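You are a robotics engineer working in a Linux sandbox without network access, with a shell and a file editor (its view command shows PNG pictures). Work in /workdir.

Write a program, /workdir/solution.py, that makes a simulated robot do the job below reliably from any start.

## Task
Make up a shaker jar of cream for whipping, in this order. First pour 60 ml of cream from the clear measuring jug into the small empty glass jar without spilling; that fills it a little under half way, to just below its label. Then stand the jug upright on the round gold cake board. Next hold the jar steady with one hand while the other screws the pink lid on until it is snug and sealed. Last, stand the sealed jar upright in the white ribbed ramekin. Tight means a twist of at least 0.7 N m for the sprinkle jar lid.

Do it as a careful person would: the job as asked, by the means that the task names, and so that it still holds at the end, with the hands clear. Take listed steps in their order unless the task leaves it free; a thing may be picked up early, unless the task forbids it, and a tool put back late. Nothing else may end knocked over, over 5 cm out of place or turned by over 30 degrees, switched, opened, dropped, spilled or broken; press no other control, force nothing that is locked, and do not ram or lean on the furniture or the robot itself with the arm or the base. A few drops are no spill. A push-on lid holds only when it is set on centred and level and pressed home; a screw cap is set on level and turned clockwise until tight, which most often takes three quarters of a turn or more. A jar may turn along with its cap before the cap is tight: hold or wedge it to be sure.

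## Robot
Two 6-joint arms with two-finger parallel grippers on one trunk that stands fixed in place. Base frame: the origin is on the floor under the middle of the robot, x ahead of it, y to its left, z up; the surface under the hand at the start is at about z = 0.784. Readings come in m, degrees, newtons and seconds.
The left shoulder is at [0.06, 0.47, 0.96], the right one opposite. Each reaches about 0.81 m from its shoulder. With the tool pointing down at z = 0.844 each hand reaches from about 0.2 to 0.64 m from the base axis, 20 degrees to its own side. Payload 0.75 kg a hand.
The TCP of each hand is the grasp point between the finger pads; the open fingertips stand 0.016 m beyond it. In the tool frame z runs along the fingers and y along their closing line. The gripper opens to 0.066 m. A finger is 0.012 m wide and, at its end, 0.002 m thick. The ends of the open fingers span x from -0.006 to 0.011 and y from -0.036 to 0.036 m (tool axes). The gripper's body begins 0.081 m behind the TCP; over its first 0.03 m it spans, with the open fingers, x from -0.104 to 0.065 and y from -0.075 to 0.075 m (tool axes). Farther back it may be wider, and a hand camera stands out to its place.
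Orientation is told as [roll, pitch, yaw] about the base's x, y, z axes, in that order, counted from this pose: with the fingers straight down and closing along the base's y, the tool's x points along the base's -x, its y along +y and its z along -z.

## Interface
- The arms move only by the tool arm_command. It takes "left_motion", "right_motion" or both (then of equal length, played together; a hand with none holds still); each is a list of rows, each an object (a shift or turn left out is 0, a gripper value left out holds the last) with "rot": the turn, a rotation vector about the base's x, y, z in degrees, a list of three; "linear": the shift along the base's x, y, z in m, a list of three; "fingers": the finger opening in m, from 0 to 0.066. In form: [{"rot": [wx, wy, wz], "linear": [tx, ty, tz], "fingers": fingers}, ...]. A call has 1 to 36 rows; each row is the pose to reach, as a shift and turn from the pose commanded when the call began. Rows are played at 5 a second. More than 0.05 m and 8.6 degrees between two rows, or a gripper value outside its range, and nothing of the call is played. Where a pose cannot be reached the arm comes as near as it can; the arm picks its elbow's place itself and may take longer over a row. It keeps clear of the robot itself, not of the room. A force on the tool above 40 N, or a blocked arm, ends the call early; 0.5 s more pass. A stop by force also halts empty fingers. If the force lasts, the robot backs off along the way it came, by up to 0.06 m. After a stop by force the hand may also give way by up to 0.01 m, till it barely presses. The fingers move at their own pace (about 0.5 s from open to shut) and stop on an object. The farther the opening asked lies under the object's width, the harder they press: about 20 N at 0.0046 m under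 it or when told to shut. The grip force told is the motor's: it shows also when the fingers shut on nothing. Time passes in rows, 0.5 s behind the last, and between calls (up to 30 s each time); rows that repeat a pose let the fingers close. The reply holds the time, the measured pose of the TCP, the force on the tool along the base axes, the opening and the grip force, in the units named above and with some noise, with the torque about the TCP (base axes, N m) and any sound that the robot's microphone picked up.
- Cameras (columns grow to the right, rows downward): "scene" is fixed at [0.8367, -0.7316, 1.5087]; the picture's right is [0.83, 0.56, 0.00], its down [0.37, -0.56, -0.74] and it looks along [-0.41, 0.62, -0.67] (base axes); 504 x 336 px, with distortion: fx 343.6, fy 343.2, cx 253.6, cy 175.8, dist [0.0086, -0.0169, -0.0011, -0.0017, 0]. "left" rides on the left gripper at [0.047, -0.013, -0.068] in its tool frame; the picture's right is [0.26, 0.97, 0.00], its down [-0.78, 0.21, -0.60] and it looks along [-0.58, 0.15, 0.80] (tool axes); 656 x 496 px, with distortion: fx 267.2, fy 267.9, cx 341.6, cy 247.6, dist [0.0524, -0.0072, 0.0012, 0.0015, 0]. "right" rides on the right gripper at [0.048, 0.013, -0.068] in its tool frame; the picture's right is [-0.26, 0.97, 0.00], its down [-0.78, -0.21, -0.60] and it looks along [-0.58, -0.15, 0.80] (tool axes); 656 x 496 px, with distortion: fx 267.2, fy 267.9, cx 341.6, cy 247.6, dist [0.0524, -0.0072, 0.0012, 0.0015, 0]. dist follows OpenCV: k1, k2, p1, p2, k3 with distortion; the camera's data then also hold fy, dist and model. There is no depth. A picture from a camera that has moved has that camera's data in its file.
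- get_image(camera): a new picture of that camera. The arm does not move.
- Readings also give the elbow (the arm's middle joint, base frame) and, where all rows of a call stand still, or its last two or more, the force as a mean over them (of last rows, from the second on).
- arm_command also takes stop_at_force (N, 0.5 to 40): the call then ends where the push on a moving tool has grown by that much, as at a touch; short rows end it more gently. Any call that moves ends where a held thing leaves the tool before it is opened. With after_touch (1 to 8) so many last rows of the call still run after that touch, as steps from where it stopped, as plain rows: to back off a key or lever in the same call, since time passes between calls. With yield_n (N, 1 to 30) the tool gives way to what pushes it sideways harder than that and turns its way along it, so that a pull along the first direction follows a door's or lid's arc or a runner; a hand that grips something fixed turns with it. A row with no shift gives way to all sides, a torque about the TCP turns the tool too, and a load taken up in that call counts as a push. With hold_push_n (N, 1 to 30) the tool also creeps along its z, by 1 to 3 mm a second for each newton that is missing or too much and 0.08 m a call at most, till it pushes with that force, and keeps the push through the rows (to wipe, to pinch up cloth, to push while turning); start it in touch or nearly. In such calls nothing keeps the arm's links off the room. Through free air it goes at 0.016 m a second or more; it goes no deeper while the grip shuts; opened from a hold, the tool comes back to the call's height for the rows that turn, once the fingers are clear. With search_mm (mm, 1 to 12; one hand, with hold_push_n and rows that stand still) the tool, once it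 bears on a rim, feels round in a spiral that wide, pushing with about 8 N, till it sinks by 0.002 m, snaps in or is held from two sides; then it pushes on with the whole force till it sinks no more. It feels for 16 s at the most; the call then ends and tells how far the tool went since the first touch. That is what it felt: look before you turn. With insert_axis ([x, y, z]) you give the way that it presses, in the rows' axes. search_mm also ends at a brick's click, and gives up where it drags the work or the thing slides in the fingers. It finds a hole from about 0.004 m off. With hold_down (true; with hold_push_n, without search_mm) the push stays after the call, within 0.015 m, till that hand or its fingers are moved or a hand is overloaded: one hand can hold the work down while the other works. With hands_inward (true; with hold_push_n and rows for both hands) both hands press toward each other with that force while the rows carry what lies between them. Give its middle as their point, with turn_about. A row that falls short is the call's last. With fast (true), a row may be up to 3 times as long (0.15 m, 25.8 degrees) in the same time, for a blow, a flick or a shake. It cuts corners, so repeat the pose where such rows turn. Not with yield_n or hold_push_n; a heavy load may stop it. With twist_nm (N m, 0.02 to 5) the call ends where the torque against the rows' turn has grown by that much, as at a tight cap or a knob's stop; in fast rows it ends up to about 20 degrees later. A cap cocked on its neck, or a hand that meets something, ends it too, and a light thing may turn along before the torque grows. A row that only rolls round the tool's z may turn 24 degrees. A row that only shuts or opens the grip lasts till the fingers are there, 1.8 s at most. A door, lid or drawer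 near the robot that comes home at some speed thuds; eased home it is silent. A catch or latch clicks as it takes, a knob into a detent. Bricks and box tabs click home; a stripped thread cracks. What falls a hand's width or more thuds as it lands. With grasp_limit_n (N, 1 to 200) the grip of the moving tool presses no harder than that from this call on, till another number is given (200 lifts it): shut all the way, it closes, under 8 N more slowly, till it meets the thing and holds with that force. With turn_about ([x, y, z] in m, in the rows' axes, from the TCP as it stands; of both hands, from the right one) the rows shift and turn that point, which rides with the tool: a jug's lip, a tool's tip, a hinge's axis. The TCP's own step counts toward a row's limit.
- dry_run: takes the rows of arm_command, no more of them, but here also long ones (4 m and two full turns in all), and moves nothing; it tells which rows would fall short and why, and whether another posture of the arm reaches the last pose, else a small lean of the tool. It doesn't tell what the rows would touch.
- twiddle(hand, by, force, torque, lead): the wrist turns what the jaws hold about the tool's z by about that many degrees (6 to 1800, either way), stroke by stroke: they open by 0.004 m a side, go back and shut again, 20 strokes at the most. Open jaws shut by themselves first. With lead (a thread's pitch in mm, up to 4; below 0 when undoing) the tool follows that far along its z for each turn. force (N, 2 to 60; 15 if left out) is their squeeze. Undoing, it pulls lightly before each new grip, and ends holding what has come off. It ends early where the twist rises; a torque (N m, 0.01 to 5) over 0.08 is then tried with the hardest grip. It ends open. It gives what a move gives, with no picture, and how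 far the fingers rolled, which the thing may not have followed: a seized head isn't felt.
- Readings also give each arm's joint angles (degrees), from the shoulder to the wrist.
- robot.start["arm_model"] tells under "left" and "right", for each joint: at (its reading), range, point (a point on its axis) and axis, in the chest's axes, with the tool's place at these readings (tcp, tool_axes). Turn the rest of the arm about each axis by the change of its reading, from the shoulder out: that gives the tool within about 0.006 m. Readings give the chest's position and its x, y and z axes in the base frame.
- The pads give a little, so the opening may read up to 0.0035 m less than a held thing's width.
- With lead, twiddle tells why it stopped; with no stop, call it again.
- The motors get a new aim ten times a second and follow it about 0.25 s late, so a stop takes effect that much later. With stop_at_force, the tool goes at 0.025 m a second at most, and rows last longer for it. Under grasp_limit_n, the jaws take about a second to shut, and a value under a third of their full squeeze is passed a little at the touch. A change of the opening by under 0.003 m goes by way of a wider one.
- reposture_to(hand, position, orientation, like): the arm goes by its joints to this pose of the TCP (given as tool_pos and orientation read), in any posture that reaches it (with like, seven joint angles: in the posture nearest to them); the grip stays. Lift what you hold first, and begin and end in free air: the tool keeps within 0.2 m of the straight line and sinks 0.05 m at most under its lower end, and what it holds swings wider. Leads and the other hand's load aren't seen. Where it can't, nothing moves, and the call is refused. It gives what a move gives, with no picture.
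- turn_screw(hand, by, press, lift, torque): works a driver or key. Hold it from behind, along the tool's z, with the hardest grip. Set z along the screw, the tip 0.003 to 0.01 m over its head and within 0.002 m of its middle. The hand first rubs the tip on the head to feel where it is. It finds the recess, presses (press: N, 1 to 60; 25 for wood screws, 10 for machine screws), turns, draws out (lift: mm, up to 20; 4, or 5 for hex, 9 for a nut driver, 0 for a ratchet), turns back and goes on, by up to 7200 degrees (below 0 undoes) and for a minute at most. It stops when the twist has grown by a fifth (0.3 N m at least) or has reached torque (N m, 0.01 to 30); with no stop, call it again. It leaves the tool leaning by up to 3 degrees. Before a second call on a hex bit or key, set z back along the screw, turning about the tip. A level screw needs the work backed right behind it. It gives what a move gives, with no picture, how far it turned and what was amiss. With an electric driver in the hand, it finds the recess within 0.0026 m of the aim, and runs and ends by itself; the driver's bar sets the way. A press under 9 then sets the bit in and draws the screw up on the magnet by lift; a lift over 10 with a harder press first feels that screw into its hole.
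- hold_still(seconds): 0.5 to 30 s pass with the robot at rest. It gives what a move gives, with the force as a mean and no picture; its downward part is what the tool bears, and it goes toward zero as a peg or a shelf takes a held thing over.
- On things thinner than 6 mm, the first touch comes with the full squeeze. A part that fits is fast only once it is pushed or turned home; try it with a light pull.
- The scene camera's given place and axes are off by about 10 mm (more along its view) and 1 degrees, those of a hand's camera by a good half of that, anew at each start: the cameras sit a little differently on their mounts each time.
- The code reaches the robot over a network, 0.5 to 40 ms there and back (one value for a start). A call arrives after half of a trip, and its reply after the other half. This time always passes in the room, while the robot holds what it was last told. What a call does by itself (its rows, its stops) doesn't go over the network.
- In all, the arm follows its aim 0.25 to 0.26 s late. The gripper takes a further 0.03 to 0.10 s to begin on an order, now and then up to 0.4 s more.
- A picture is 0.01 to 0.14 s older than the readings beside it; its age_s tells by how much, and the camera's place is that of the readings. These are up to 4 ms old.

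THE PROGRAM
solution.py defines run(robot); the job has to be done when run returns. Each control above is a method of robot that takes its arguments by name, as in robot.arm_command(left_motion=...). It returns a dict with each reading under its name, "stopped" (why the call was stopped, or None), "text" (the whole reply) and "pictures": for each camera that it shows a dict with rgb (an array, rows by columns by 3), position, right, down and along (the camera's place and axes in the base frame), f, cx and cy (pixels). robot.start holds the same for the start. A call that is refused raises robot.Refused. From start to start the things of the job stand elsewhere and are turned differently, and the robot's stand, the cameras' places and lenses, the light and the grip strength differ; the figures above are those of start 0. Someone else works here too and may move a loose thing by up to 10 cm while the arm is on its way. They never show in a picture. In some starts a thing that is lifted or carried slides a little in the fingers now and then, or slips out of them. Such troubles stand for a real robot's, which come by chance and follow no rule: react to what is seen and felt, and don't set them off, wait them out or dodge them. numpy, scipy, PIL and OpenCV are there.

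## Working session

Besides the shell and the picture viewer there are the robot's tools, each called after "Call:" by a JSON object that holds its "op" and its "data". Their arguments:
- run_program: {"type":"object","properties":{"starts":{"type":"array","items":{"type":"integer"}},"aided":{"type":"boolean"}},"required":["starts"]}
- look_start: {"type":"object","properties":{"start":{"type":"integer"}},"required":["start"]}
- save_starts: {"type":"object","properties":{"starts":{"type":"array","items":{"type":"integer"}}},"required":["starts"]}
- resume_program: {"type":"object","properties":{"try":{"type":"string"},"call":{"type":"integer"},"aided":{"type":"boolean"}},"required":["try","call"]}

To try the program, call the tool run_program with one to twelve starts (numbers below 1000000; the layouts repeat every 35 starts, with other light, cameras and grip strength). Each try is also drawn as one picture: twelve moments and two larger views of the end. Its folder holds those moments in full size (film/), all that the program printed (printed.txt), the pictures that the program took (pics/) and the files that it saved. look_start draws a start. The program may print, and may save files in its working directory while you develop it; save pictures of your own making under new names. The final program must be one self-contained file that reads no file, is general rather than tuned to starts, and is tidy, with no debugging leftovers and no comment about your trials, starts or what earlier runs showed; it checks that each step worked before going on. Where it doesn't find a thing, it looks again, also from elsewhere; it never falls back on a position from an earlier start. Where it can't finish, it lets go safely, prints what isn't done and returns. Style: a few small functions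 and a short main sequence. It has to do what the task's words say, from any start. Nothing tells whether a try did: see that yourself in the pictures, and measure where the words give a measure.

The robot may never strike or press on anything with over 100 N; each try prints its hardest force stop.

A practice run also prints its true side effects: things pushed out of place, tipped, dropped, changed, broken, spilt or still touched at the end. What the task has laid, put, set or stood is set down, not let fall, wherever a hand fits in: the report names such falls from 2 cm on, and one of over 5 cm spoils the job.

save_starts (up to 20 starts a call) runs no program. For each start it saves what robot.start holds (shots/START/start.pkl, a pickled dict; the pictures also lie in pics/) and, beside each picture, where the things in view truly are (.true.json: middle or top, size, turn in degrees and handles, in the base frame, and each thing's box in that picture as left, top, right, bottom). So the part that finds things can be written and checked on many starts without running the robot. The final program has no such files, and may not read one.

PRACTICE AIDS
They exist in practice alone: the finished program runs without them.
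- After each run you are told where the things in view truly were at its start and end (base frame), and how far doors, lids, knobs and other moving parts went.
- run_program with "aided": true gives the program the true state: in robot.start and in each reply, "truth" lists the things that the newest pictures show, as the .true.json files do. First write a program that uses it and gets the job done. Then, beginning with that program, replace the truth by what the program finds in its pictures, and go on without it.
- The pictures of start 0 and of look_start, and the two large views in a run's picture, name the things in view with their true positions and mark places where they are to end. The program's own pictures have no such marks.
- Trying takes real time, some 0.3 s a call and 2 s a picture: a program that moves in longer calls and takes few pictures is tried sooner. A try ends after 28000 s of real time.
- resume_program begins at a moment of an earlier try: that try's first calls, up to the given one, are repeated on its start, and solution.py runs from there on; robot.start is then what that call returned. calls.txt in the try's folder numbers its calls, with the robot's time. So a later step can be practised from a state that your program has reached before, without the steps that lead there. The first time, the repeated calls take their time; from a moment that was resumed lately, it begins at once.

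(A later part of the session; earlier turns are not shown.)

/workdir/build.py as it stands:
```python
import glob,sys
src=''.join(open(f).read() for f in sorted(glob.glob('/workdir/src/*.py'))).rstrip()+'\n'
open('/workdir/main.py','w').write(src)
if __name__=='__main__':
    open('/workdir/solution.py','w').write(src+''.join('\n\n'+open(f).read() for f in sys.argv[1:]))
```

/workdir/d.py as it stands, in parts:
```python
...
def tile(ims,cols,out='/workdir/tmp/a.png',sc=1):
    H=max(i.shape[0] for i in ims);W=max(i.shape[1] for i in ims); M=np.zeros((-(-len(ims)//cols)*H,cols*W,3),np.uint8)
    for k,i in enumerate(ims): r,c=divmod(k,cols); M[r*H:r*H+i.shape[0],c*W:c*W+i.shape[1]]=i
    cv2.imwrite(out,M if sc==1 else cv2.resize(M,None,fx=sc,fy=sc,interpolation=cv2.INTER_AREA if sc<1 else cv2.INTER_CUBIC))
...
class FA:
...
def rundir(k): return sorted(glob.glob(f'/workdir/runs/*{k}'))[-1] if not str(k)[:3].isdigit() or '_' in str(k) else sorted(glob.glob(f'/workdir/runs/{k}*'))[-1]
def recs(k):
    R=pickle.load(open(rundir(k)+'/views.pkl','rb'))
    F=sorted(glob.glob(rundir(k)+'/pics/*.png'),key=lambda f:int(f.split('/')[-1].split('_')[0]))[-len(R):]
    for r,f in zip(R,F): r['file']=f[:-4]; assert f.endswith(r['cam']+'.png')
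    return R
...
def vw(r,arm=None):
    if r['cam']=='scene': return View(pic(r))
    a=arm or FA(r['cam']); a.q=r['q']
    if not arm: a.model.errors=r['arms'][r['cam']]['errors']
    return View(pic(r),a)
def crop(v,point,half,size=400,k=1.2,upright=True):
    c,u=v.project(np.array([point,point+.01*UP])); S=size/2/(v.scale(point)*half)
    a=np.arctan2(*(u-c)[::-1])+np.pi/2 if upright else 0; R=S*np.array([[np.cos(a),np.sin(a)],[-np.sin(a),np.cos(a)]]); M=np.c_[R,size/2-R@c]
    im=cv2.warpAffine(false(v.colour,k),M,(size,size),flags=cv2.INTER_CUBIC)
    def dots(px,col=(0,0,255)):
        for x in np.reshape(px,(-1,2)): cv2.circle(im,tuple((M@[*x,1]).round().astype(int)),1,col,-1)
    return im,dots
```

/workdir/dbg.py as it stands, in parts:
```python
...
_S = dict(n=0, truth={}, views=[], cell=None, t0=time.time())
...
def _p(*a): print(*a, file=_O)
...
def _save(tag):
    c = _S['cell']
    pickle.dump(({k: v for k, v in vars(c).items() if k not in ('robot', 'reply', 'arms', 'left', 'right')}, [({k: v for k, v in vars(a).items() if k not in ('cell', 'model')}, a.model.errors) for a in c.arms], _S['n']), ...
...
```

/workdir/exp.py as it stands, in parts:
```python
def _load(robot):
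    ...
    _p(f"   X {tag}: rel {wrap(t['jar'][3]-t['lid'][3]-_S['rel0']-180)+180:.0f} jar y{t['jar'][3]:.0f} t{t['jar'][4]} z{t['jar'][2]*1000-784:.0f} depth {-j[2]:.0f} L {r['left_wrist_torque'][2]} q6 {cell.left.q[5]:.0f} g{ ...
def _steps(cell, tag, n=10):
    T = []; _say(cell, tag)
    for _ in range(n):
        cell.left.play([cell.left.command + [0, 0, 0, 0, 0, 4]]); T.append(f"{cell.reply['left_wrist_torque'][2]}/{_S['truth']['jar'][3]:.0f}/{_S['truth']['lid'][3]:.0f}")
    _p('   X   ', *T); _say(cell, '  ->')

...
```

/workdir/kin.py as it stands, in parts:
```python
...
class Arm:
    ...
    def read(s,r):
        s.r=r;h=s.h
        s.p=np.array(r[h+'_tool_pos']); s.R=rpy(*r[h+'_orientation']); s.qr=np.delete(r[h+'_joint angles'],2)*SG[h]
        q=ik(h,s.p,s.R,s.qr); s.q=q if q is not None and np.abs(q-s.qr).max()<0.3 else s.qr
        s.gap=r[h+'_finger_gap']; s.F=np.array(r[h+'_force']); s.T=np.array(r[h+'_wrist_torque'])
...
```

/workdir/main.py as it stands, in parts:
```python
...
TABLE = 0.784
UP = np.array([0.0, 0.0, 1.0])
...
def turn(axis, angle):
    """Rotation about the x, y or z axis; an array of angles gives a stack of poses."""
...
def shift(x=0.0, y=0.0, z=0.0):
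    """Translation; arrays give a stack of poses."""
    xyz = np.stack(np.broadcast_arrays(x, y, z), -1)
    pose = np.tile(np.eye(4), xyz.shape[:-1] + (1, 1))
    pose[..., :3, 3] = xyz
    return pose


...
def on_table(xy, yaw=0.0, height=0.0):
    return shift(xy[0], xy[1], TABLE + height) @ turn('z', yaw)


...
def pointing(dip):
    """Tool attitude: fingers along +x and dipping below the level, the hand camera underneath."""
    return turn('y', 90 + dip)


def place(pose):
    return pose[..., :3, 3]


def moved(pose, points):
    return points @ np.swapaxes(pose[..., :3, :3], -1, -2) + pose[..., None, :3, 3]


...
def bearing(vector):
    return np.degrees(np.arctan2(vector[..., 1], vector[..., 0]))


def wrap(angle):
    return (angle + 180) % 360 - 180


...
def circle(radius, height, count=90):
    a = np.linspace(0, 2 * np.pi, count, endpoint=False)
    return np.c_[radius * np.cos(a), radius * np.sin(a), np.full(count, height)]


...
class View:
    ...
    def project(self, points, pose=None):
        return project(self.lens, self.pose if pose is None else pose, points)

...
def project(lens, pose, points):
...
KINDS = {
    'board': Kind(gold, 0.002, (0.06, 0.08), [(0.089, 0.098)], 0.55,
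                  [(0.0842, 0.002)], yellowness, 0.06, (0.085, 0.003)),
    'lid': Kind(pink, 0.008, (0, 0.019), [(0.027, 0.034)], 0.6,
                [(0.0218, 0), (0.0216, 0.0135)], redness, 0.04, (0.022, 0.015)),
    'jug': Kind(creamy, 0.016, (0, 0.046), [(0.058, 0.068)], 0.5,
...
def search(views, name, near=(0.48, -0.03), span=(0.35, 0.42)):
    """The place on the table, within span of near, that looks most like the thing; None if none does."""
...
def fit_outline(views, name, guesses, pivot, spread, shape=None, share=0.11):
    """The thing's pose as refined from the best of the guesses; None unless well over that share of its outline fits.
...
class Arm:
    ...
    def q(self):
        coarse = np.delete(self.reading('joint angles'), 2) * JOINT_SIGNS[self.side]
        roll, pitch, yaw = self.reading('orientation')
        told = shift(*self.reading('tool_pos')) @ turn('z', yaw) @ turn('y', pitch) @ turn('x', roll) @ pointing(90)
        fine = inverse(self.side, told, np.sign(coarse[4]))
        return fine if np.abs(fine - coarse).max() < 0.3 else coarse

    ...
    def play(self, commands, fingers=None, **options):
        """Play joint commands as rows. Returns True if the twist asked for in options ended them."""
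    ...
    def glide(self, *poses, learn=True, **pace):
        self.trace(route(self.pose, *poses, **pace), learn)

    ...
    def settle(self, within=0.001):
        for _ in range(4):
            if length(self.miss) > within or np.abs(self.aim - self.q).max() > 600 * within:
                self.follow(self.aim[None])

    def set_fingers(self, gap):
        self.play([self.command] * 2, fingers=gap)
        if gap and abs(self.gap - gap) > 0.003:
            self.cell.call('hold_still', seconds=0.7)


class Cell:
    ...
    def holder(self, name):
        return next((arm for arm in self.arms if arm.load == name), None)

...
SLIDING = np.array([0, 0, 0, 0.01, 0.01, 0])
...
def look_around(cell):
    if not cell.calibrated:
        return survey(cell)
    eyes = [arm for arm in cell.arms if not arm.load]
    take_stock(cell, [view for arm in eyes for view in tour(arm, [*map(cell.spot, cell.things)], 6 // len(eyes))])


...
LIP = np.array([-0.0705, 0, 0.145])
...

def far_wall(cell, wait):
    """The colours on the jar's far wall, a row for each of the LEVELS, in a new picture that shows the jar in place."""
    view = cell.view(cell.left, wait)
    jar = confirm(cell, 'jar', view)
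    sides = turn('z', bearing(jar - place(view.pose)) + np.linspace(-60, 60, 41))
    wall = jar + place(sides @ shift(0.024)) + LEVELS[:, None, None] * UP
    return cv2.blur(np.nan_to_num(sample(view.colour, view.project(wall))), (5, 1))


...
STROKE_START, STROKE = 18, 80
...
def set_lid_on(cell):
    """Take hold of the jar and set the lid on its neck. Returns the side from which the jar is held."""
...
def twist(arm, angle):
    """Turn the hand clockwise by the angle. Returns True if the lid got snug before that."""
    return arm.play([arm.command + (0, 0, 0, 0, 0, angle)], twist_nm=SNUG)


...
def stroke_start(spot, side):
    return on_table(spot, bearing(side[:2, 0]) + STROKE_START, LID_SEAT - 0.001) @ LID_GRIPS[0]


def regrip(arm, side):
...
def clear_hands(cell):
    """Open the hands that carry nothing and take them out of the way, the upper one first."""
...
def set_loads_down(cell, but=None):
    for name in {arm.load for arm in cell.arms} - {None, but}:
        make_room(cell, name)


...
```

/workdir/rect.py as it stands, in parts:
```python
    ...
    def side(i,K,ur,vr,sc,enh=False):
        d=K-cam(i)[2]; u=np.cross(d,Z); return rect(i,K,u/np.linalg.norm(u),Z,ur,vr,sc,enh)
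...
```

```bash
cd /workdir && for r in runs/02[0-3]_*; do echo == $r; grep "   X" $r/o.txt | cut -c5-150; done | head -120
```

```text
== runs/020_start0
== runs/020_start34
== runs/021_start0
== runs/021_start34
 set on: rel 0 jar y-94.0 t1 [394.  27.  46.] L tz 0.01 F [-3.8, 4.7, 4.9] z 100.5 q6 -71.6 | R tz 0.23 yaw -0.3 z 56.5 gap 49.5 32.6N
 regrip: rel 1 jar y-94.0 t1 [394.  27.  46.] L tz 0.01 F [9.4, -12.4, 1.3] z 101.3 q6 -72.1 | R tz 0.06 yaw -0.3 z 56.6 gap 49.4 31.9N
 stroke: rel 80 jar y-94.0 t1 [394.  27.  47.] L tz 0.09 F [7.3, -9.6, 0.0] z 100.9 q6 7.3 | R tz -0.05 yaw -0.3 z 56.9 gap 49.4 32.4N
 regrip: rel 81 jar y-93.0 t0 [394.  27.  46.] L tz -0.01 F [7.3, -10.3, 0.1] z 99.9 q6 -72.0 | R tz 0.0 yaw -0.2 z 56.2 gap 49.3 31.9N
 stroke: rel 160 jar y-93.0 t0 [394.  28.  48.] L tz 0.1 F [7.6, -10.8, 0.2] z 100.5 q6 7.4 | R tz 0.16 yaw 0.0 z 57.6 gap 49.3 31.9N
 regrip: rel 161 jar y-93.0 t0 [393.  28.  47.] L tz -0.02 F [-2.6, 2.5, -0.3] z 100.3 q6 -72.2 | R tz 0.13 yaw -0.1 z 56.8 gap 49.3 31.9N
 stroke: rel 241 jar y-93.0 t0 [393.  28.  47.] L tz 0.11 F [6.6, -10.2, 0.4] z 99.5 q6 7.6 | R tz -0.07 yaw -0.2 z 57.2 gap 49.3 31.4N
 regrip: rel 240 jar y-93.0 t0 [393.  28.  46.] L tz 0.04 F [14.8, -22.8, 3.9] z 100.1 q6 -71.8 | R tz -0.02 yaw -0.1 z 56.2 gap 49.1 31.8N
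 stroke: rel 254 jar y-97.0 t1 [390.  28.  46.] L tz -0.37 F [-8.5, 12.6, -1.1] z 100.2 q6 -54.5 | R tz 0.35 yaw -0.2 z 56.3 gap 48.4 28.6N
 regrip: rel 254 jar y-97.0 t1 [390.  28.  47.] L tz 0.04 F [1.1, -0.9, -0.3] z 101.2 q6 -72.6 | R tz 0.21 yaw -0.1 z 56.9 gap 48.4 28.7N
 step: rel 256 jar y-97.0 t1 [390.  28.  47.] L tz 0.46 F [-7.2, 10.0, -0.3] z 100.7 q6 -70.3 | R tz -0.18 yaw -0.4 z 56.5 gap 48.4 28.8N
 step: rel 260 jar y-97.0 t1 [390.  28.  47.] L tz 0.59 F [-6.0, 6.6, 0.0] z 100.8 q6 -66.6 | R tz -0.18 yaw -0.3 z 56.6 gap 48.4 29.2N
 step: rel 263 jar y-97.0 t1 [391.  28.  48.] L tz 0.64 F [-8.8, 11.5, 0.2] z 102.2 q6 -62.9 | R tz -0.27 yaw -0.3 z 58.2 gap 48.4 28.9N
 step: rel 266 jar y-98.0 t1 [391.  27.  47.] L tz 0.7 F [-3.0, 4.2, -0.9] z 101.4 q6 -59.1 | R tz -0.51 yaw -0.6 z 57.3 gap 48.2 28.7N
 step: rel 270 jar y-98.0 t2 [391.  27.  48.] L tz 0.67 F [-13.7, 17.4, -1.8] z 101.6 q6 -55.0 | R tz -0.57 yaw -0.5 z 57.5 gap 48.4 28.6N
 step: rel 271 jar y-101.0 t2 [390.  27.  48.] L tz 0.65 F [0.3, -3.7, -0.1] z 101.7 q6 -50.8 | R tz -0.43 yaw -0.7 z 57.5 gap 48.4 28.9N
 step: rel 271 jar y-106.0 t2 [389.  26.  48.] L tz 0.54 F [-3.0, 3.0, 0.3] z 101.4 q6 -46.1 | R tz -0.07 yaw -0.9 z 57.3 gap 47.3 31.9N
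 step: rel 270 jar y-110.0 t2 [389.  25.  48.] L tz 0.49 F [0.0, -3.3, -0.5] z 101.5 q6 -42.4 | R tz -0.22 yaw -0.9 z 57.2 gap 46.9 31.0N
 step: rel 271 jar y-113.0 t2 [388.  25.  48.] L tz 0.74 F [-5.7, 5.1, 0.1] z 101.6 q6 -39.2 | R tz -0.35 yaw -1.0 z 57.2 gap 46.7 30.3N
 step: rel 272 jar y-114.0 t2 [387.  25.  48.] L tz 1.2 F [-9.8, 8.1, 0.3] z 101.8 q6 -36.6 | R tz -1.08 yaw -1.1 z 57.5 gap 46.7 30.1N
 step: rel 271 jar y-115.0 t2 [388.  25.  48.] L tz 1.26 F [-6.3, 4.2, 0.5] z 101.7 q6 -32.7 | R tz -1.19 yaw -1.0 z 57.2 gap 46.7 30.0N
 step: rel 271 jar y-115.0 t2 [389.  24.  48.] L tz 1.18 F [-16.3, 16.6, -0.7] z 101.8 q6 -28.3 | R tz -1.11 yaw -1.2 z 57.1 gap 46.7 30.1N
== runs/022_start0
 set on: rel 0 jar y41 t1 z47 depth -2 L -0.01 q6 -113 g42.9 R 0.04 g49.1 20N
 stroke: rel 80 jar y41 t1 z49 depth -2 L 0.04 q6 -33 g42.9 R -0.02 g49.1 20N
 stroke: rel 160 jar y41 t0 z49 depth -2 L 0.11 q6 -33 g42.4 R 0.02 g49.1 20N
 stroke: rel 239 jar y41 t1 z50 depth -2 L 0.13 q6 -33 g42.4 R -0.06 g49.1 20N
 stroke: rel 257 jar y38 t0 z51 depth 2 L -0.41 q6 -92 g42.1 R 0.4 g48.3 18N
 as is: rel 257 jar y38 t0 z50 depth 2 L 0.05 q6 -113 g42.7 R 0.0 g48.1 18N
    0.53/38/-34 0.54/36/-38 0.29/33/-43 0.43/30/-46 0.39/25/-50 0.62/23/-53 0.69/23/-57 0.69/23/-61 0.66/23/-61 0.58/23/-61 0.46/23/-61 0.56/23/-6
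   ->: rel 271 jar y23 t1 z53 depth 8 L 0.56 q6 -67 g42.1 R -0.67 g46.4 18N
 depth 0 press 0.008: rel 271 jar y25 t0 z47 depth -3 L -0.16 q6 -114 g42.7 R 0.12 g49.7 21N
    0.71/25/-59 0.34/19/-65 0.47/16/-68 0.4/12/-72 0.57/8/-76 0.55/4/-80 0.5/0/-84
   ->: rel 271 jar y0 t2 z47 depth 4 L 0.5 q6 -88 g42.7 R -0.62 g47.3 19N
 depth 0.005 press 0: rel 271 jar y3 t1 z46 depth 1 L -0.09 q6 -115 g42.9 R 0.14 g48.6 19N
    0.56/2/-82 0.36/-3/-87 0.55/-7/-91 0.84/-10/-93 0.84/-10/-94 0.64/-10/-94 0.81/-10/-94
   ->: rel 271 jar y-10 t0 z47 depth 6 L 0.81 q6 -90 g42.9 R -0.65 g47.3 17N
 depth 0.01 press 0: rel 270 jar y-9 t0 z47 depth 6 L 0.01 q6 -115 g42.4 R 0.12 g47.0 20N
    0.64/-9/-93 0.9/-10/-94 1.07/-10/-94 0.95/-10/-94 0.68/-10/-94 0.89/-10/-94 0.67/-10/-94
   ->: rel 271 jar y-10 t0 z47 depth 6 L 0.67 q6 -90 g42.7 R -0.69 g47.0 20N
 depth -0.005 press 0: rel 271 jar y-8 t0 z47 depth -9 L 0.01 q6 -115 g42.4 R 0.02 g50.5 20N
    0.6/-9/-93 0.58/-13/-97 0.32/-19/-102 0.34/-23/-106 0.49/-26/-110 0.52/-30/-113 0.4/-34/-118
   ->: rel 271 jar y-34 t4 z47 depth 2 L 0.4 q6 -88 g42.4 R -0.33 g47.5 18N
== runs/022_start6
 set on: rel 0 jar y-132 t0 z46 depth -5 L 0.03 q6 -81 g42.7 R 0.07 g49.9 23N
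 stroke: rel 80 jar y-132 t1 z47 depth -5 L 0.06 q6 -1 g42.7 R 0.14 g49.9 23N
 stroke: rel 159 jar y-133 t1 z48 depth -4 L 0.09 q6 -2 g42.7 R 0.12 g49.9 22N
 stroke: rel 239 jar y-133 t1 z48 depth -4 L 0.08 q6 -2 g42.5 R 0.06 g49.7 22N
 stroke: rel 257 jar y-141 t1 z48 depth -0 L -0.44 q6 -56 g42.5 R 0.21 g48.2 19N
 as is: rel 257 jar y-141 t1 z48 depth -0 L -0.01 q6 -82 g42.0 R 0.19 g48.2 18N
    0.52/-141/83 0.46/-145/78 0.31/-148/74 0.65/-148/71 0.46/-151/66 0.37/-155/62 0.7/-157/59 0.67/-157/55 0.94/-157/54 0.93/-158/54 0.85/-158/54 
   ->: rel 270 jar y-158 t1 z49 depth 6 L 0.52 q6 -35 g42.5 R -0.1 g46.6 20N
 depth 0 press 0.008: rel 270 jar y-156 t0 z46 depth -5 L -0.01 q6 -83 g42.7 R 0.15 g49.7 22N
    0.66/-157/55 0.34/-162/50 0.39/-165/46 0.42/-169/43 0.52/-171/41 0.41/-176/36 0.53/-178/34
   ->: rel 270 jar y-178 t0 z46 depth 3 L 0.53 q6 -56 g42.5 R -0.64 g47.0 22N
 depth 0.005 press 0: rel 270 jar y-178 t0 z47 depth 2 L 0.0 q6 -83 g42.5 R 0.16 g47.5 23N
    0.47/180/32 0.42/176/27 0.62/173/24 0.91/172/23 0.92/172/23 0.83/172/23 0.91/172/23
   ->: rel 271 jar y172 t0 z47 depth 6 L 0.91 q6 -58 g43.0 R -0.87 g46.8 21N
 depth 0.01 press 0: rel 270 jar y172 t0 z47 depth 6 L -0.07 q6 -84 g42.7 R 0.36 g46.8 23N
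    0.67/172/24 0.94/171/23 0.83/171/23 0.97/171/23 0.92/171/23 0.81/171/23 0.99/171/23
   ->: rel 270 jar y171 t0 z47 depth 6 L 0.99 q6 -59 g43.0 R -0.63 g46.8 23N
 depth -0.005 press 0: rel 270 jar y173 t0 z46 depth -10 L -0.04 q6 -84 g42.7 R -0.08 g50.4 22N
    0.67/171/23 0.61/167/19 0.3/162/14 0.41/158/10 0.56/155/7 0.51/151/3 0.4/146/-2
   ->: rel 270 jar y146 t2 z47 depth 1 L 0.4 q6 -57 g42.7 R -0.4 g47.5 21N
== runs/023_start27
== runs/023_start34
```

```bash
cd /workdir && cat > t20.py <<'E'
from d import *
import re
for s in sys.argv[2:]:
    k=f'{sys.argv[1]}_start{s}'; R=recs(k)
    r=next(r for r in R if r['cam']=='right' and r['tag'].endswith('set_lid_on>view') or r['cam']=='right' and r['tag'].endswith('set_lid_on'))
    H=r['arms']['right']['pose']; off=place(r['things']['jar'])[:2]-[q for q in R if q['n']<r['n']][-3]['truth']['jar'][:2]
    o=[];last=None
    for l in open(rundir(k)+'/o.txt'):
        m=re.search(r' jar\((-?\d+),(-?\d+),(-?\d+) y(-?\d+) t(\d+)',l)
        if m and 'screw_lid' in l and l[0].isdigit():
            x,y,z,yaw,t=map(int,m.groups()); j=place(np.linalg.inv(H)@shift(x/1e3+off[0],y/1e3+off[1],TABLE+.059))*1e3
            if last is None or abs(yaw-last)>=6: o.append(f'{-j[2]:.0f},{j[1]:.0f},z{z}/y{yaw}t{t}'); last=yaw
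    print(s,[round(q['arms']['right']['gap']*1e3,1) for q in R if r['n']<=q['n']<r['n']+70][::3],*o)
E
python t20.py 026 0 22 11 8
```

```text
0 [46.7, 46.7, 46.7, 46.7, 46.7] 7,1,z46/y66t0 9,0,z46/y60t0 12,0,z46/y54t1 15,0,z47/y46t2 19,1,z47/y39t2 22,2,z47/y29t3 25,2,z48/y23t5 30,2,z47/y15t3 29,3,z47/y8t4 26,3,z47/y1t5 26,3,z48/y-7t7
22 [47.3, 47.3, 47.3, 47.3, 47.3] 6,-0,z46/y-165t0 11,0,z48/y-173t1 13,1,z49/y178t2 18,1,z48/y169t3 21,2,z49/y159t5 22,2,z49/y153t7 26,-2,z48/y147t7 30,0,z49/y138t8 33,3,z49/y128t10 39,-3,z48/y121t9 42,-1,z48/y112t9
11 [47.2, 47.2, 47.2, 47.2, 47.2] 7,2,z46/y-49t1 9,2,z47/y-55t0 12,2,z48/y-62t1 15,3,z47/y-69t1 18,4,z47/y-78t3 19,4,z48/y-85t4 24,1,z46/y-93t1 26,4,z46/y-99t1 30,7,z47/y-108t1 32,6,z47/y-114t2 39,0,z47/y-120t0 36,-1,z47/y-126t0
8 [47.7, 47.7, 47.7, 47.6, 47.6] 7,-2,z46/y-43t0
```

```bash
cd /workdir && grep -H "^HOLD_GRIP" runs/0{09,1,2}*/solution.py | cut -c1-130 | awk -F: '{if ($2!=l) print; l=$2}'; grep -A16 "as is" runs/022_start0/solution.py | cut -c1-250;  cat > t19.py <<'E'
from d import *
ims=[]
for k in ('026_start0','026_start8'):
    R=recs(k); ims+=[cv2.imread(r['file']+'.png') for r in R if r['tag'].endswith('set_lid_on')][:2]
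tile([np.clip((i/255)**.6*255,0,255).astype(np.uint8) for i in ims],2,sc=0.85)
E
python t19.py
```

```text
runs/014_start0/solution.py:HOLD_GRIP = shift(z=0.054) @ pointing(12) @ shift(z=-0.003)
runs/023_start27/solution.py:HOLD_GRIP = shift(z=0.059) @ pointing(8) @ shift(z=0.007)  # deep in the crook of the fingers, where 
runs/025_start0/solution.py:HOLD_GRIP = shift(z=0.059) @ pointing(8) @ shift(z=0.007)  # deep in the crook of the fingers, where t
runs/025_start27/solution.py:HOLD_GRIP = shift(z=0.059) @ pointing(8) @ shift(z=0.007)  # deep in the crook of the fingers, where 
runs/026_start0/solution.py:HOLD_GRIP = shift(z=0.059) @ pointing(8) @ shift(z=0.007)  # deep in the crook of the fingers, where t
runs/026_start11/solution.py:HOLD_GRIP = shift(z=0.059) @ pointing(8) @ shift(z=0.007)  # deep in the crook of the fingers, where 
runs/026_start8/solution.py:HOLD_GRIP = shift(z=0.059) @ pointing(8) @ shift(z=0.007)  # deep in the crook of the fingers, where t
runs/027_start30/solution.py:HOLD_GRIP = shift(z=0.059) @ pointing(8) @ shift(z=0.007)  # deep in the crook of the fingers, where 
    _steps(cell, 'as is', 12)
    for depth, press in ((0, 0.008), (0.005, 0), (0.010, 0), (-0.005, 0)):
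        arm.set_fingers(0.066); holder.set_fingers(0.066)
        spot = _S['truth']['jar'][:3] + _S['off']
        holder.glide(on_table(spot, bearing(side[:2, 0])) @ HOLD_GRIP @ shift(z=depth), step=0.003); holder.settle(); holder.set_fingers(0)
        arm.glide(stroke_start(spot, side), swing=6); arm.settle(); arm.set_fingers(0)
        if press: arm.glide(shift(z=-press) @ arm.pose, step=0.003, learn=False)
        _steps(cell, f'depth {depth} press {press}', 7)
```

View /workdir/tmp/a.png

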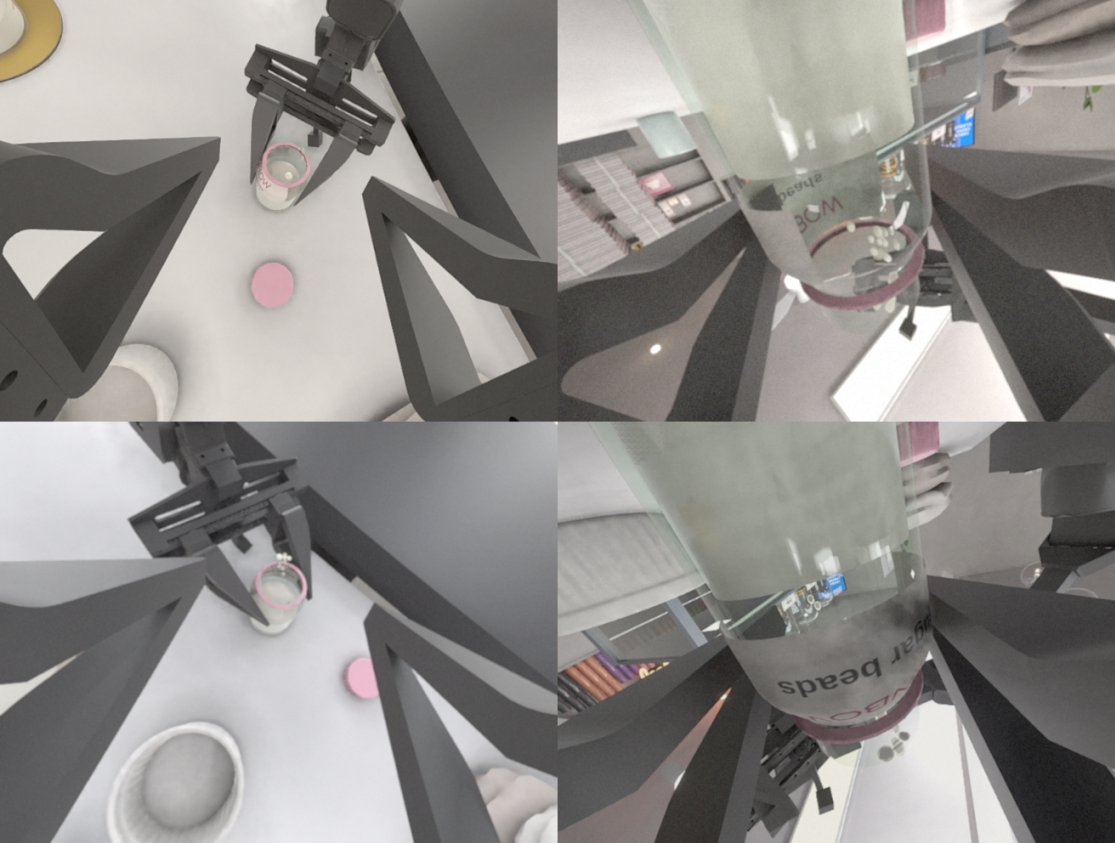

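```bash
cd /workdir && python - <<'E'
s=open('exp.py').read()
s=s[:s.index("def _steps")]+'''
def _depth(cell): return -place(np.linalg.inv(cell.right.pose) @ shift(*(_S['truth']['jar'][:3] + _S['off'] + [0, 0, .01])))[2] * 1000
def _steps(cell, tag, n=10):
    T = [f'd{_depth(cell):.0f} g{cell.right.gap*1000:.1f} y{_S["truth"]["jar"][3]:.0f}:']; hi = 0
    for _ in range(n):
        y = _S['truth']['jar'][3]
        cell.left.play([cell.left.command + [0, 0, 0, 0, 0, 4]]); T.append(f"{cell.reply['left_wrist_torque'][2]*100:.0f}/{wrap(y-_S['truth']['jar'][3]):.0f}/{cell.right.gap*1e4-400:.0f}")
        hi += cell.reply['left_wrist_torque'][2] > .9
        if hi > 2: break
    _p('   X', tag, *T, f'd{_depth(cell):.0f} t{_S["truth"]["jar"][4]}')

def _run(robot):
    cell = _load(robot); arm, holder = cell.arms
    for _ in range(3):
        try: side = set_lid_on(cell); break
        except Trouble: clear_hands(cell); look_around(cell); set_loads_down(cell)
    _S['rel0'] = _S['truth']['jar'][3] - _S['truth']['lid'][3]; _S['off'] = np.r_[cell.spot('shaker') - _S['truth']['jar'][:2], 0]
    for _ in range(7):
        regrip(arm, side)
        if twist(arm, STROKE): break
    _save('exp')
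    for dip, z, depth in ((8, .059, 0), (12, .054, 0), (12, .059, 0), (16, .056, 0), (8, .059, .003), (22, .055, 0), (12, .054, .003), (12, .054, -.012), (12, .054, .012)):
        arm.set_fingers(0.06); holder.set_fingers(0.066)
        spot = _S['truth']['jar'][:3] + _S['off']
        holder.glide(on_table(spot, bearing(side[:2, 0]), z) @ pointing(dip) @ shift(z=depth), step=0.003); holder.settle(); holder.set_fingers(0)
        arm.glide(stroke_start(spot, side), swing=6); arm.settle(); arm.set_fingers(0)
        _steps(cell, f'{dip} {z} {depth}', 13)
'''
open('exp.py','w').write(s)
E
rm tmp/resume.txt; python build.py dbg.py exp.py
```

```text
(no output)
```

Call:
{"op": "run_program", "data": {"starts": [27,0], "aided": true}}

```text
start 27: the program ran to its end; ended at 379 s after 299 calls; force stops 0; side effects: bead jar is still touched; bead jar/cap is still touched; picture: runs/028_start27/film.png
truly, at the start (base frame, m): measuring jug middle [0.4, -0.224, 0.856], turned -24.0 degrees; sprinkle jar middle [0.322, 0.076, 0.83], turned 126.0 degrees; cake board middle [0.695, -0.175, 0.785], turned -143.0 degrees; ramekin middle [0.604, 0.156, 0.807], turned -170.0 degrees; sprinkle jar lid middle [0.438, 0.1, 0.791], turned -90.0 degrees; bundled apron middle [0.368, 0.402, 0.844], turned -82.0 degrees; bundled apron middle [0.37, 0.415, 0.806], turned -90.0 degrees
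truly, at the end (base frame, m): measuring jug middle [0.4, -0.224, 0.856], turned -24.0 degrees; sprinkle jar middle [0.29, 0.016, 0.833], turned -83.0 degrees; cake board middle [0.695, -0.175, 0.785], turned -143.0 degrees; ramekin middle [0.604, 0.156, 0.807], turned -170.0 degrees; sprinkle jar lid middle [0.295, 0.022, 0.875], turned 21.0 degrees; bundled apron middle [0.368, 0.402, 0.844], turned -82.0 degrees; bundled apron middle [0.37, 0.415, 0.806], turned -90.0 degrees; candle cup middle [0.718, 0.0, 0.806], turned -90.0 degrees

start 0: the program ran to its end; ended at 489 s after 377 calls; force stops 0; side effects: bead jar is still touched; bead jar/cap is still touched; picture: runs/028_start0/film.png
truly, at the start (base frame, m): measuring jug middle [0.352, -0.231, 0.856], turned 57.0 degrees; sprinkle jar middle [0.542, -0.04, 0.83], turned 31.0 degrees; cake board middle [0.677, -0.231, 0.785], turned -110.0 degrees; ramekin middle [0.612, 0.192, 0.807], turned 134.0 degrees; sprinkle jar lid middle [0.462, 0.15, 0.791], turned -90.0 degrees; bundled apron middle [0.368, 0.452, 0.844], turned -82.0 degrees
truly, at the end (base frame, m): measuring jug middle [0.352, -0.231, 0.856], turned 57.0 degrees; sprinkle jar middle [0.346, 0.009, 0.832], turned 142.0 degrees; cake board middle [0.677, -0.231, 0.785], turned -110.0 degrees; ramekin middle [0.612, 0.192, 0.807], turned 134.0 degrees; sprinkle jar lid middle [0.349, 0.011, 0.874], turned -31.0 degrees; candle cup middle [0.742, 0.05, 0.806], turned -90.0 degrees; bundled apron middle [0.368, 0.452, 0.844], turned -82.0 degrees; bundled apron middle [0.37, 0.465, 0.806], turned -90.0 degrees
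```

```bash
cd /workdir; for r in runs/028_*; do echo == $r; grep -E "   X|^TROUBLE [^r]" $r/o.txt | cut -c4-200; done
```

```text
== runs/028_start0
X regrip rel 1 [-1. -3. 49.] 17 0
X regrip rel 78 [ 0.  0. 46.] 0 0
X regrip rel 157 [ 0. -1. 45.] 1 1
X regrip rel 236 [-1.  0. 44.] 1 1
X regrip rel 314 [-1.  0. 43.] 1 1
X 8 0.059 0 d0 g49.4 y40: 41/2/94 56/0/91 61/4/89 68/2/89 56/2/89 34/5/75 57/3/73 68/1/73 66/1/73 88/2/75 52/5/70 36/5/64 57/3/59 d15 t2
X 12 0.054 0 d2 g49.7 y5: 57/1/97 60/4/97 64/4/97 59/3/97 43/5/86 45/4/83 59/4/83 67/3/83 58/4/86 54/5/73 56/3/70 60/2/70 72/1/70 d11 t4
X 12 0.059 0 d-0 g50.0 y-37: 46/0/100 48/0/100 55/1/100 38/4/94 45/4/89 47/4/83 55/3/83 27/5/78 53/3/75 53/4/73 71/3/73 73/3/73 63/3/73 d12 t8
X 16 0.056 0 d1 g50.0 y-75: 30/2/97 35/4/89 59/3/86 95/1/86 97/2/89 96/1/89 d6 t8
X 8 0.059 0.003 d3 g48.9 y-87: 47/0/89 53/0/89 63/1/89 40/5/78 49/3/73 63/4/73 69/3/78 57/2/78 42/5/70 41/4/62 66/2/62 32/2/59 40/1/59 d15 t5
X 22 0.055 0 d0 g49.7 y-118: 71/1/97 97/2/97 102/1/97 133/0/100 d0 t3
X 12 0.054 0.003 d5 g49.7 y-121: 64/1/97 24/5/83 47/4/83 43/4/78 58/3/81 43/5/70 49/3/67 49/4/67 54/3/64 68/3/67 57/4/67 51/4/67 36/5/62 d18 t8
X 12 0.054 -0.012 d-12 g51.0 y-169: 32/3/105 43/4/100 43/3/100 72/3/97 33/3/100 39/0/97 46/0/97 59/1/100 46/0/100 13/5/97 23/4/83 30/4/75 39/3/70 d-20 t1
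X 12 0.054 0.012 d12 g46.7 y157: 39/2/64 66/1/62 47/4/62 60/4/62 66/2/64 88/0/62 65/0/62 63/0/62 62/1/62 56/0/64 32/0/64 28/1/64 29/0/64 d13 t5
== runs/028_start27
X regrip rel 2 [ 3. -3. 48.] 23 0
X regrip rel 81 [-1. -3. 49.] 21 0
X regrip rel 148 [ 0.  0. 46.] 0 0
X regrip rel 227 [ 0.  0. 45.] 0 0
X regrip rel 307 [ 0.  0. 44.] 0 0
X regrip rel 26 [ 0.  0. 43.] 1 1
X 8 0.059 0 d-1 g48.8 y125: 59/0/88 66/0/88 69/1/88 68/1/88 35/4/80 48/4/72 71/3/72 74/2/72 80/0/72 91/0/72 104/1/72 56/6/68 45/4/60 d11 t3
X 12 0.054 0 d0 g48.8 y98: 71/0/88 73/4/84 68/5/76 64/4/72 89/3/68 113/2/68 94/0/68 102/0/68 d8 t2
X 12 0.059 0 d-0 g48.4 y82: 50/1/84 60/3/80 72/4/80 56/3/76 44/5/68 79/2/72 51/5/68 61/4/64 102/1/64 86/1/64 88/4/60 75/4/60 67/4/56 d14 t6
X 16 0.056 0 d0 g48.8 y41: 45/2/84 77/3/84 74/3/80 94/4/72 114/3/72 128/3/72 d6 t4
X 8 0.059 0.003 d4 g47.2 y26: 48/1/68 75/3/68 118/1/68 107/0/68 115/0/68 d7 t0
X 22 0.055 0 d1 g49.1 y22: 49/2/88 108/2/84 130/3/84 152/3/91 d2 t1
X 12 0.054 0.003 d3 g48.0 y12: 83/0/80 100/2/80 82/4/80 84/4/72 60/5/68 80/3/64 112/2/64 133/0/64 d9 t2
X 12 0.054 -0.012 d-11 g50.7 y-6: 67/1/107 102/2/111 89/5/115 82/4/111 67/5/111 55/4/99 88/3/95 101/3/95 96/4/99 d-18 t1
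X 12 0.054 0.012 d12 g45.6 y-36: 77/1/56 89/3/56 73/5/56 64/4/52 69/4/45 108/2/45 102/4/49 62/6/45 87/3/41 81/3/45 84/4/41 57/5/37 75/3/33 d26 t10
```

```bash
cd /workdir && cat > t21.py <<'E'
from d import *
ims=[]
for k in ('026_start0','026_start11','026_start22','026_start8','028_start0','028_start27'):
    R=[r for r in recs(k) if r['tag'].endswith('set_lid_on')]
    eye,bare,hov0,hovR,hovL,dnR,dnL=R[-7:]
    H=bare['arms']['right']['pose']; A=turn('z',-bearing(H[:2,2]))[:3,:3]
    g=eye['things']['jar']; neck=fit_outline([vw(eye)],'jar',g,g,SLIDING)
    T=lambda r:(A@np.subtract(r['truth']['lid'][:3],r['truth']['jar'][:3])*1e3+[0,0,39]).round(1)
    B=lambda r:(A@(place(r['arms']['left']['pose']@np.linalg.inv(r['arms']['left']['grip']))-place(neck))*1e3).round(1)
    print(k,'neck-stock',(A@(place(neck)-place(g))*1e3)[:2].round(1),'hover true',T(hovL),'bel',B(hovL),'down true',T(dnL),dnL['truth']['lid'][4],'bel',B(dnL))
    for r in (bare,hovR,dnR):
        v=vw(r); im,dots=crop(v,place(neck)+.088*UP,0.036,size=250,k=1.5); ims.append(im)
    v=vw(hovL); im,dots=crop(v,place(neck)+.088*UP,0.036,size=250,k=1.5); dots(v.project(moved(neck,KINDS['jar'].points[::3]))); ims.append(im)
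tile(ims,4)
E
python t21.py
```

```text
026_start0 neck-stock [-1.1  1.6] hover true [ 0.  0. 95.] bel [ 0.1  0.7 97.1] down true [-0.7  0.7 85. ] 0 bel [ 0.3 -0.5 86. ]
026_start11 neck-stock [-1.6  2. ] hover true [-0.3  1.  94. ] bel [ 0.6  0.3 96.7] down true [-1.  -0.3 85. ] 0 bel [-0.3 -2.3 87.8]
026_start22 neck-stock [-1.  1.] hover true [-1.2  0.7 96. ] bel [-0.1  0.4 97.9] down true [-1.7 -1.5 93. ] 1 bel [-2.3 -2.5 93.7]
026_start8 neck-stock [-0.1  0.4] hover true [-1.5  1.7 99. ] bel [-1.2 -0.  99. ] down true [-3.2  0.2 91. ] 8 bel [-3.6 -2.4 89.7]
028_start0 neck-stock [-2.2  1.1] hover true [-2.1 -0.7 93. ] bel [-0.7  0.6 97. ] down true [-3.5 -0.7 88. ] 15 bel [-0.3 -1.8 88.7]
028_start27 neck-stock [-0.6 -1.4] hover true [ 0.3 -1.  99. ] bel [-0.1  0.1 99.3] down true [-1.4 -2.5 93. ] 1 bel [-3.3 -2.8 93.9]
```

View /workdir/tmp/a.png

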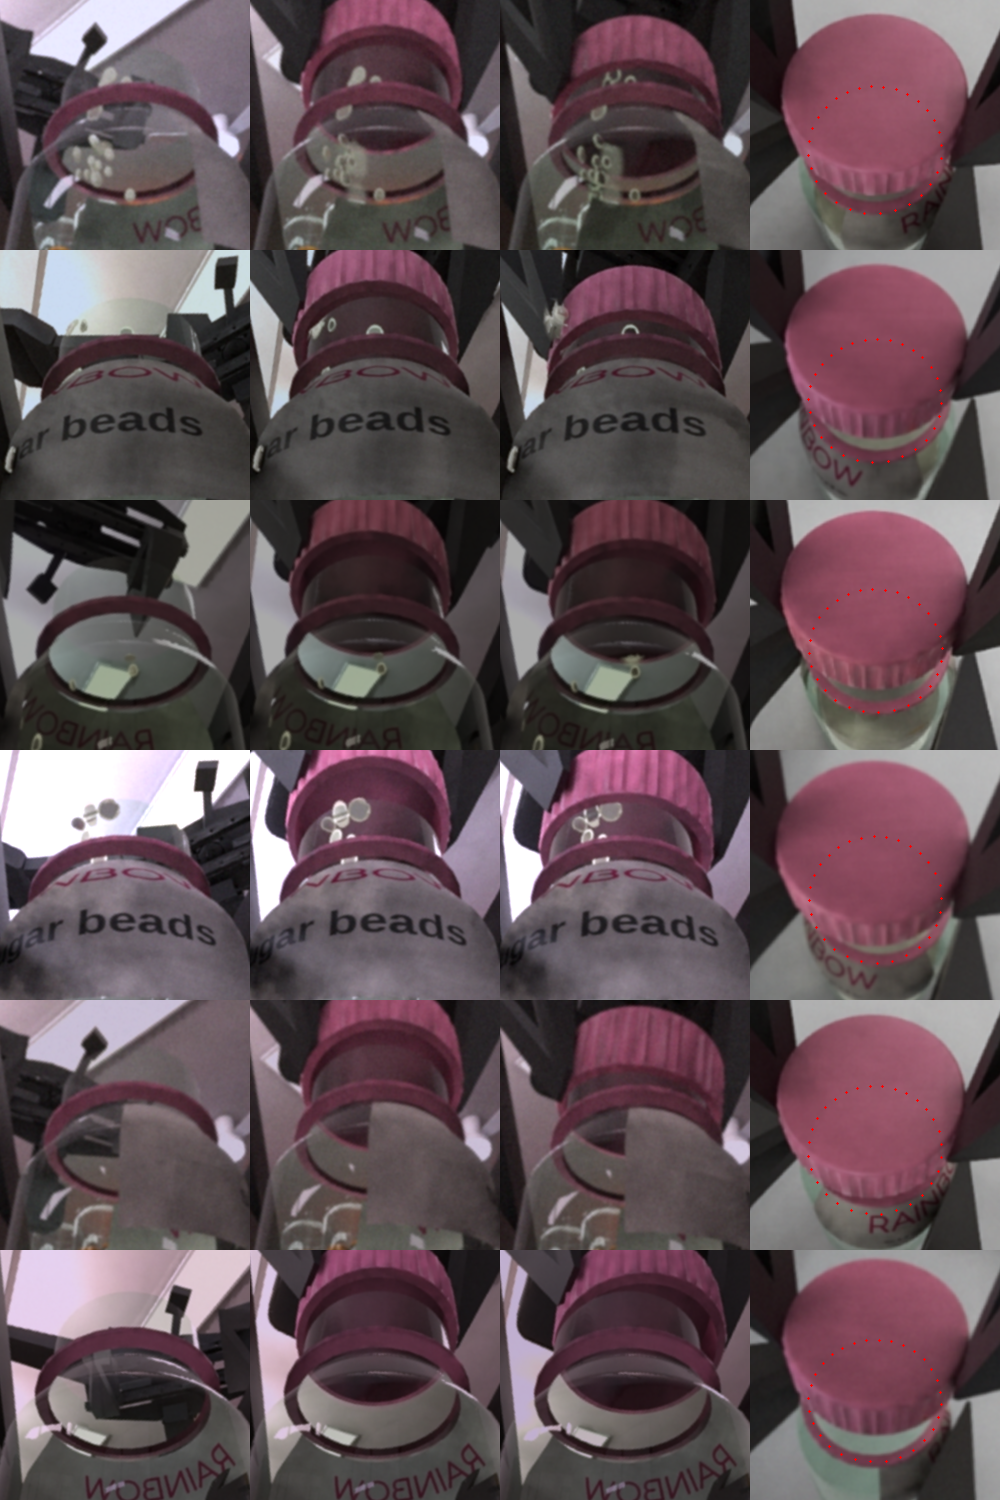

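```bash
cd /workdir && cat > t22.py <<'E'
from d import *
ims=[]
for k in sys.argv[1:]:
    A=recs(k); R=[r for r in A if 'far_wall' in r['tag']]
    for r in (R[-14],R[-11],R[-8],R[-4],R[-1]):
        v=vw(r); jar=r['things']['jar']; im,dots=crop(v,place(jar)+.08*UP,0.05,size=250,k=1.5); ims.append(im)
        jug=r['arms']['right']['pose']@np.linalg.inv(r['arms']['right']['grip']); lip=place(jug@shift(*LIP)); dots(v.project(lip[None])); dots(v.project(moved(jar,circle(.0175,.093,12))),(0,255,0))
        if r is R[-4]:
            H=turn('z',-bearing(-jug[:2,0]))[:3,:3]; t=r['truth']
            print(k,'bel',H@(lip-place(jar))*1e3,'cam az',round(wrap(bearing(place(v.pose)-place(jar))-bearing(-jug[:2,0]))), end=' ')
            if t: print('centre true-bel',H@(np.subtract(t['jug'][:3],t['jar'][:3])-(place(jug@shift(.0147,0,.0725))-place(jar)-.0465*UP))*1e3, t['jug'][3:],round(bearing(jug[:2,0]),1),round(np.degrees(np.arccos(jug[2,2])),1),end='')
            print()
tile(ims,5)
E
python t22.py 026_start0 026_start11 026_start22 026_start8
```

```text
026_start0 bel [ -0.412   1.201 109.473] cam az 5 centre true-bel [2.996 4.298 0.947] (-47.0, 69) -39.4 69.3
026_start11 bel [ -1.944  -0.056 107.98 ] cam az -46 centre true-bel [ 3.213 -0.54   1.44 ] (-22.0, 69) -19.8 68.1
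026_start22 bel [ -1.625   0.055 108.979] cam az -46 centre true-bel [ 0.706 -1.273  2.36 ] (-72.0, 69) -70.4 68.8
026_start8 bel [ -1.59   -0.494 109.16 ] cam az -46 centre true-bel [ 0.091  0.124 -1.066] (-32.0, 69) -30.4 70.7
```

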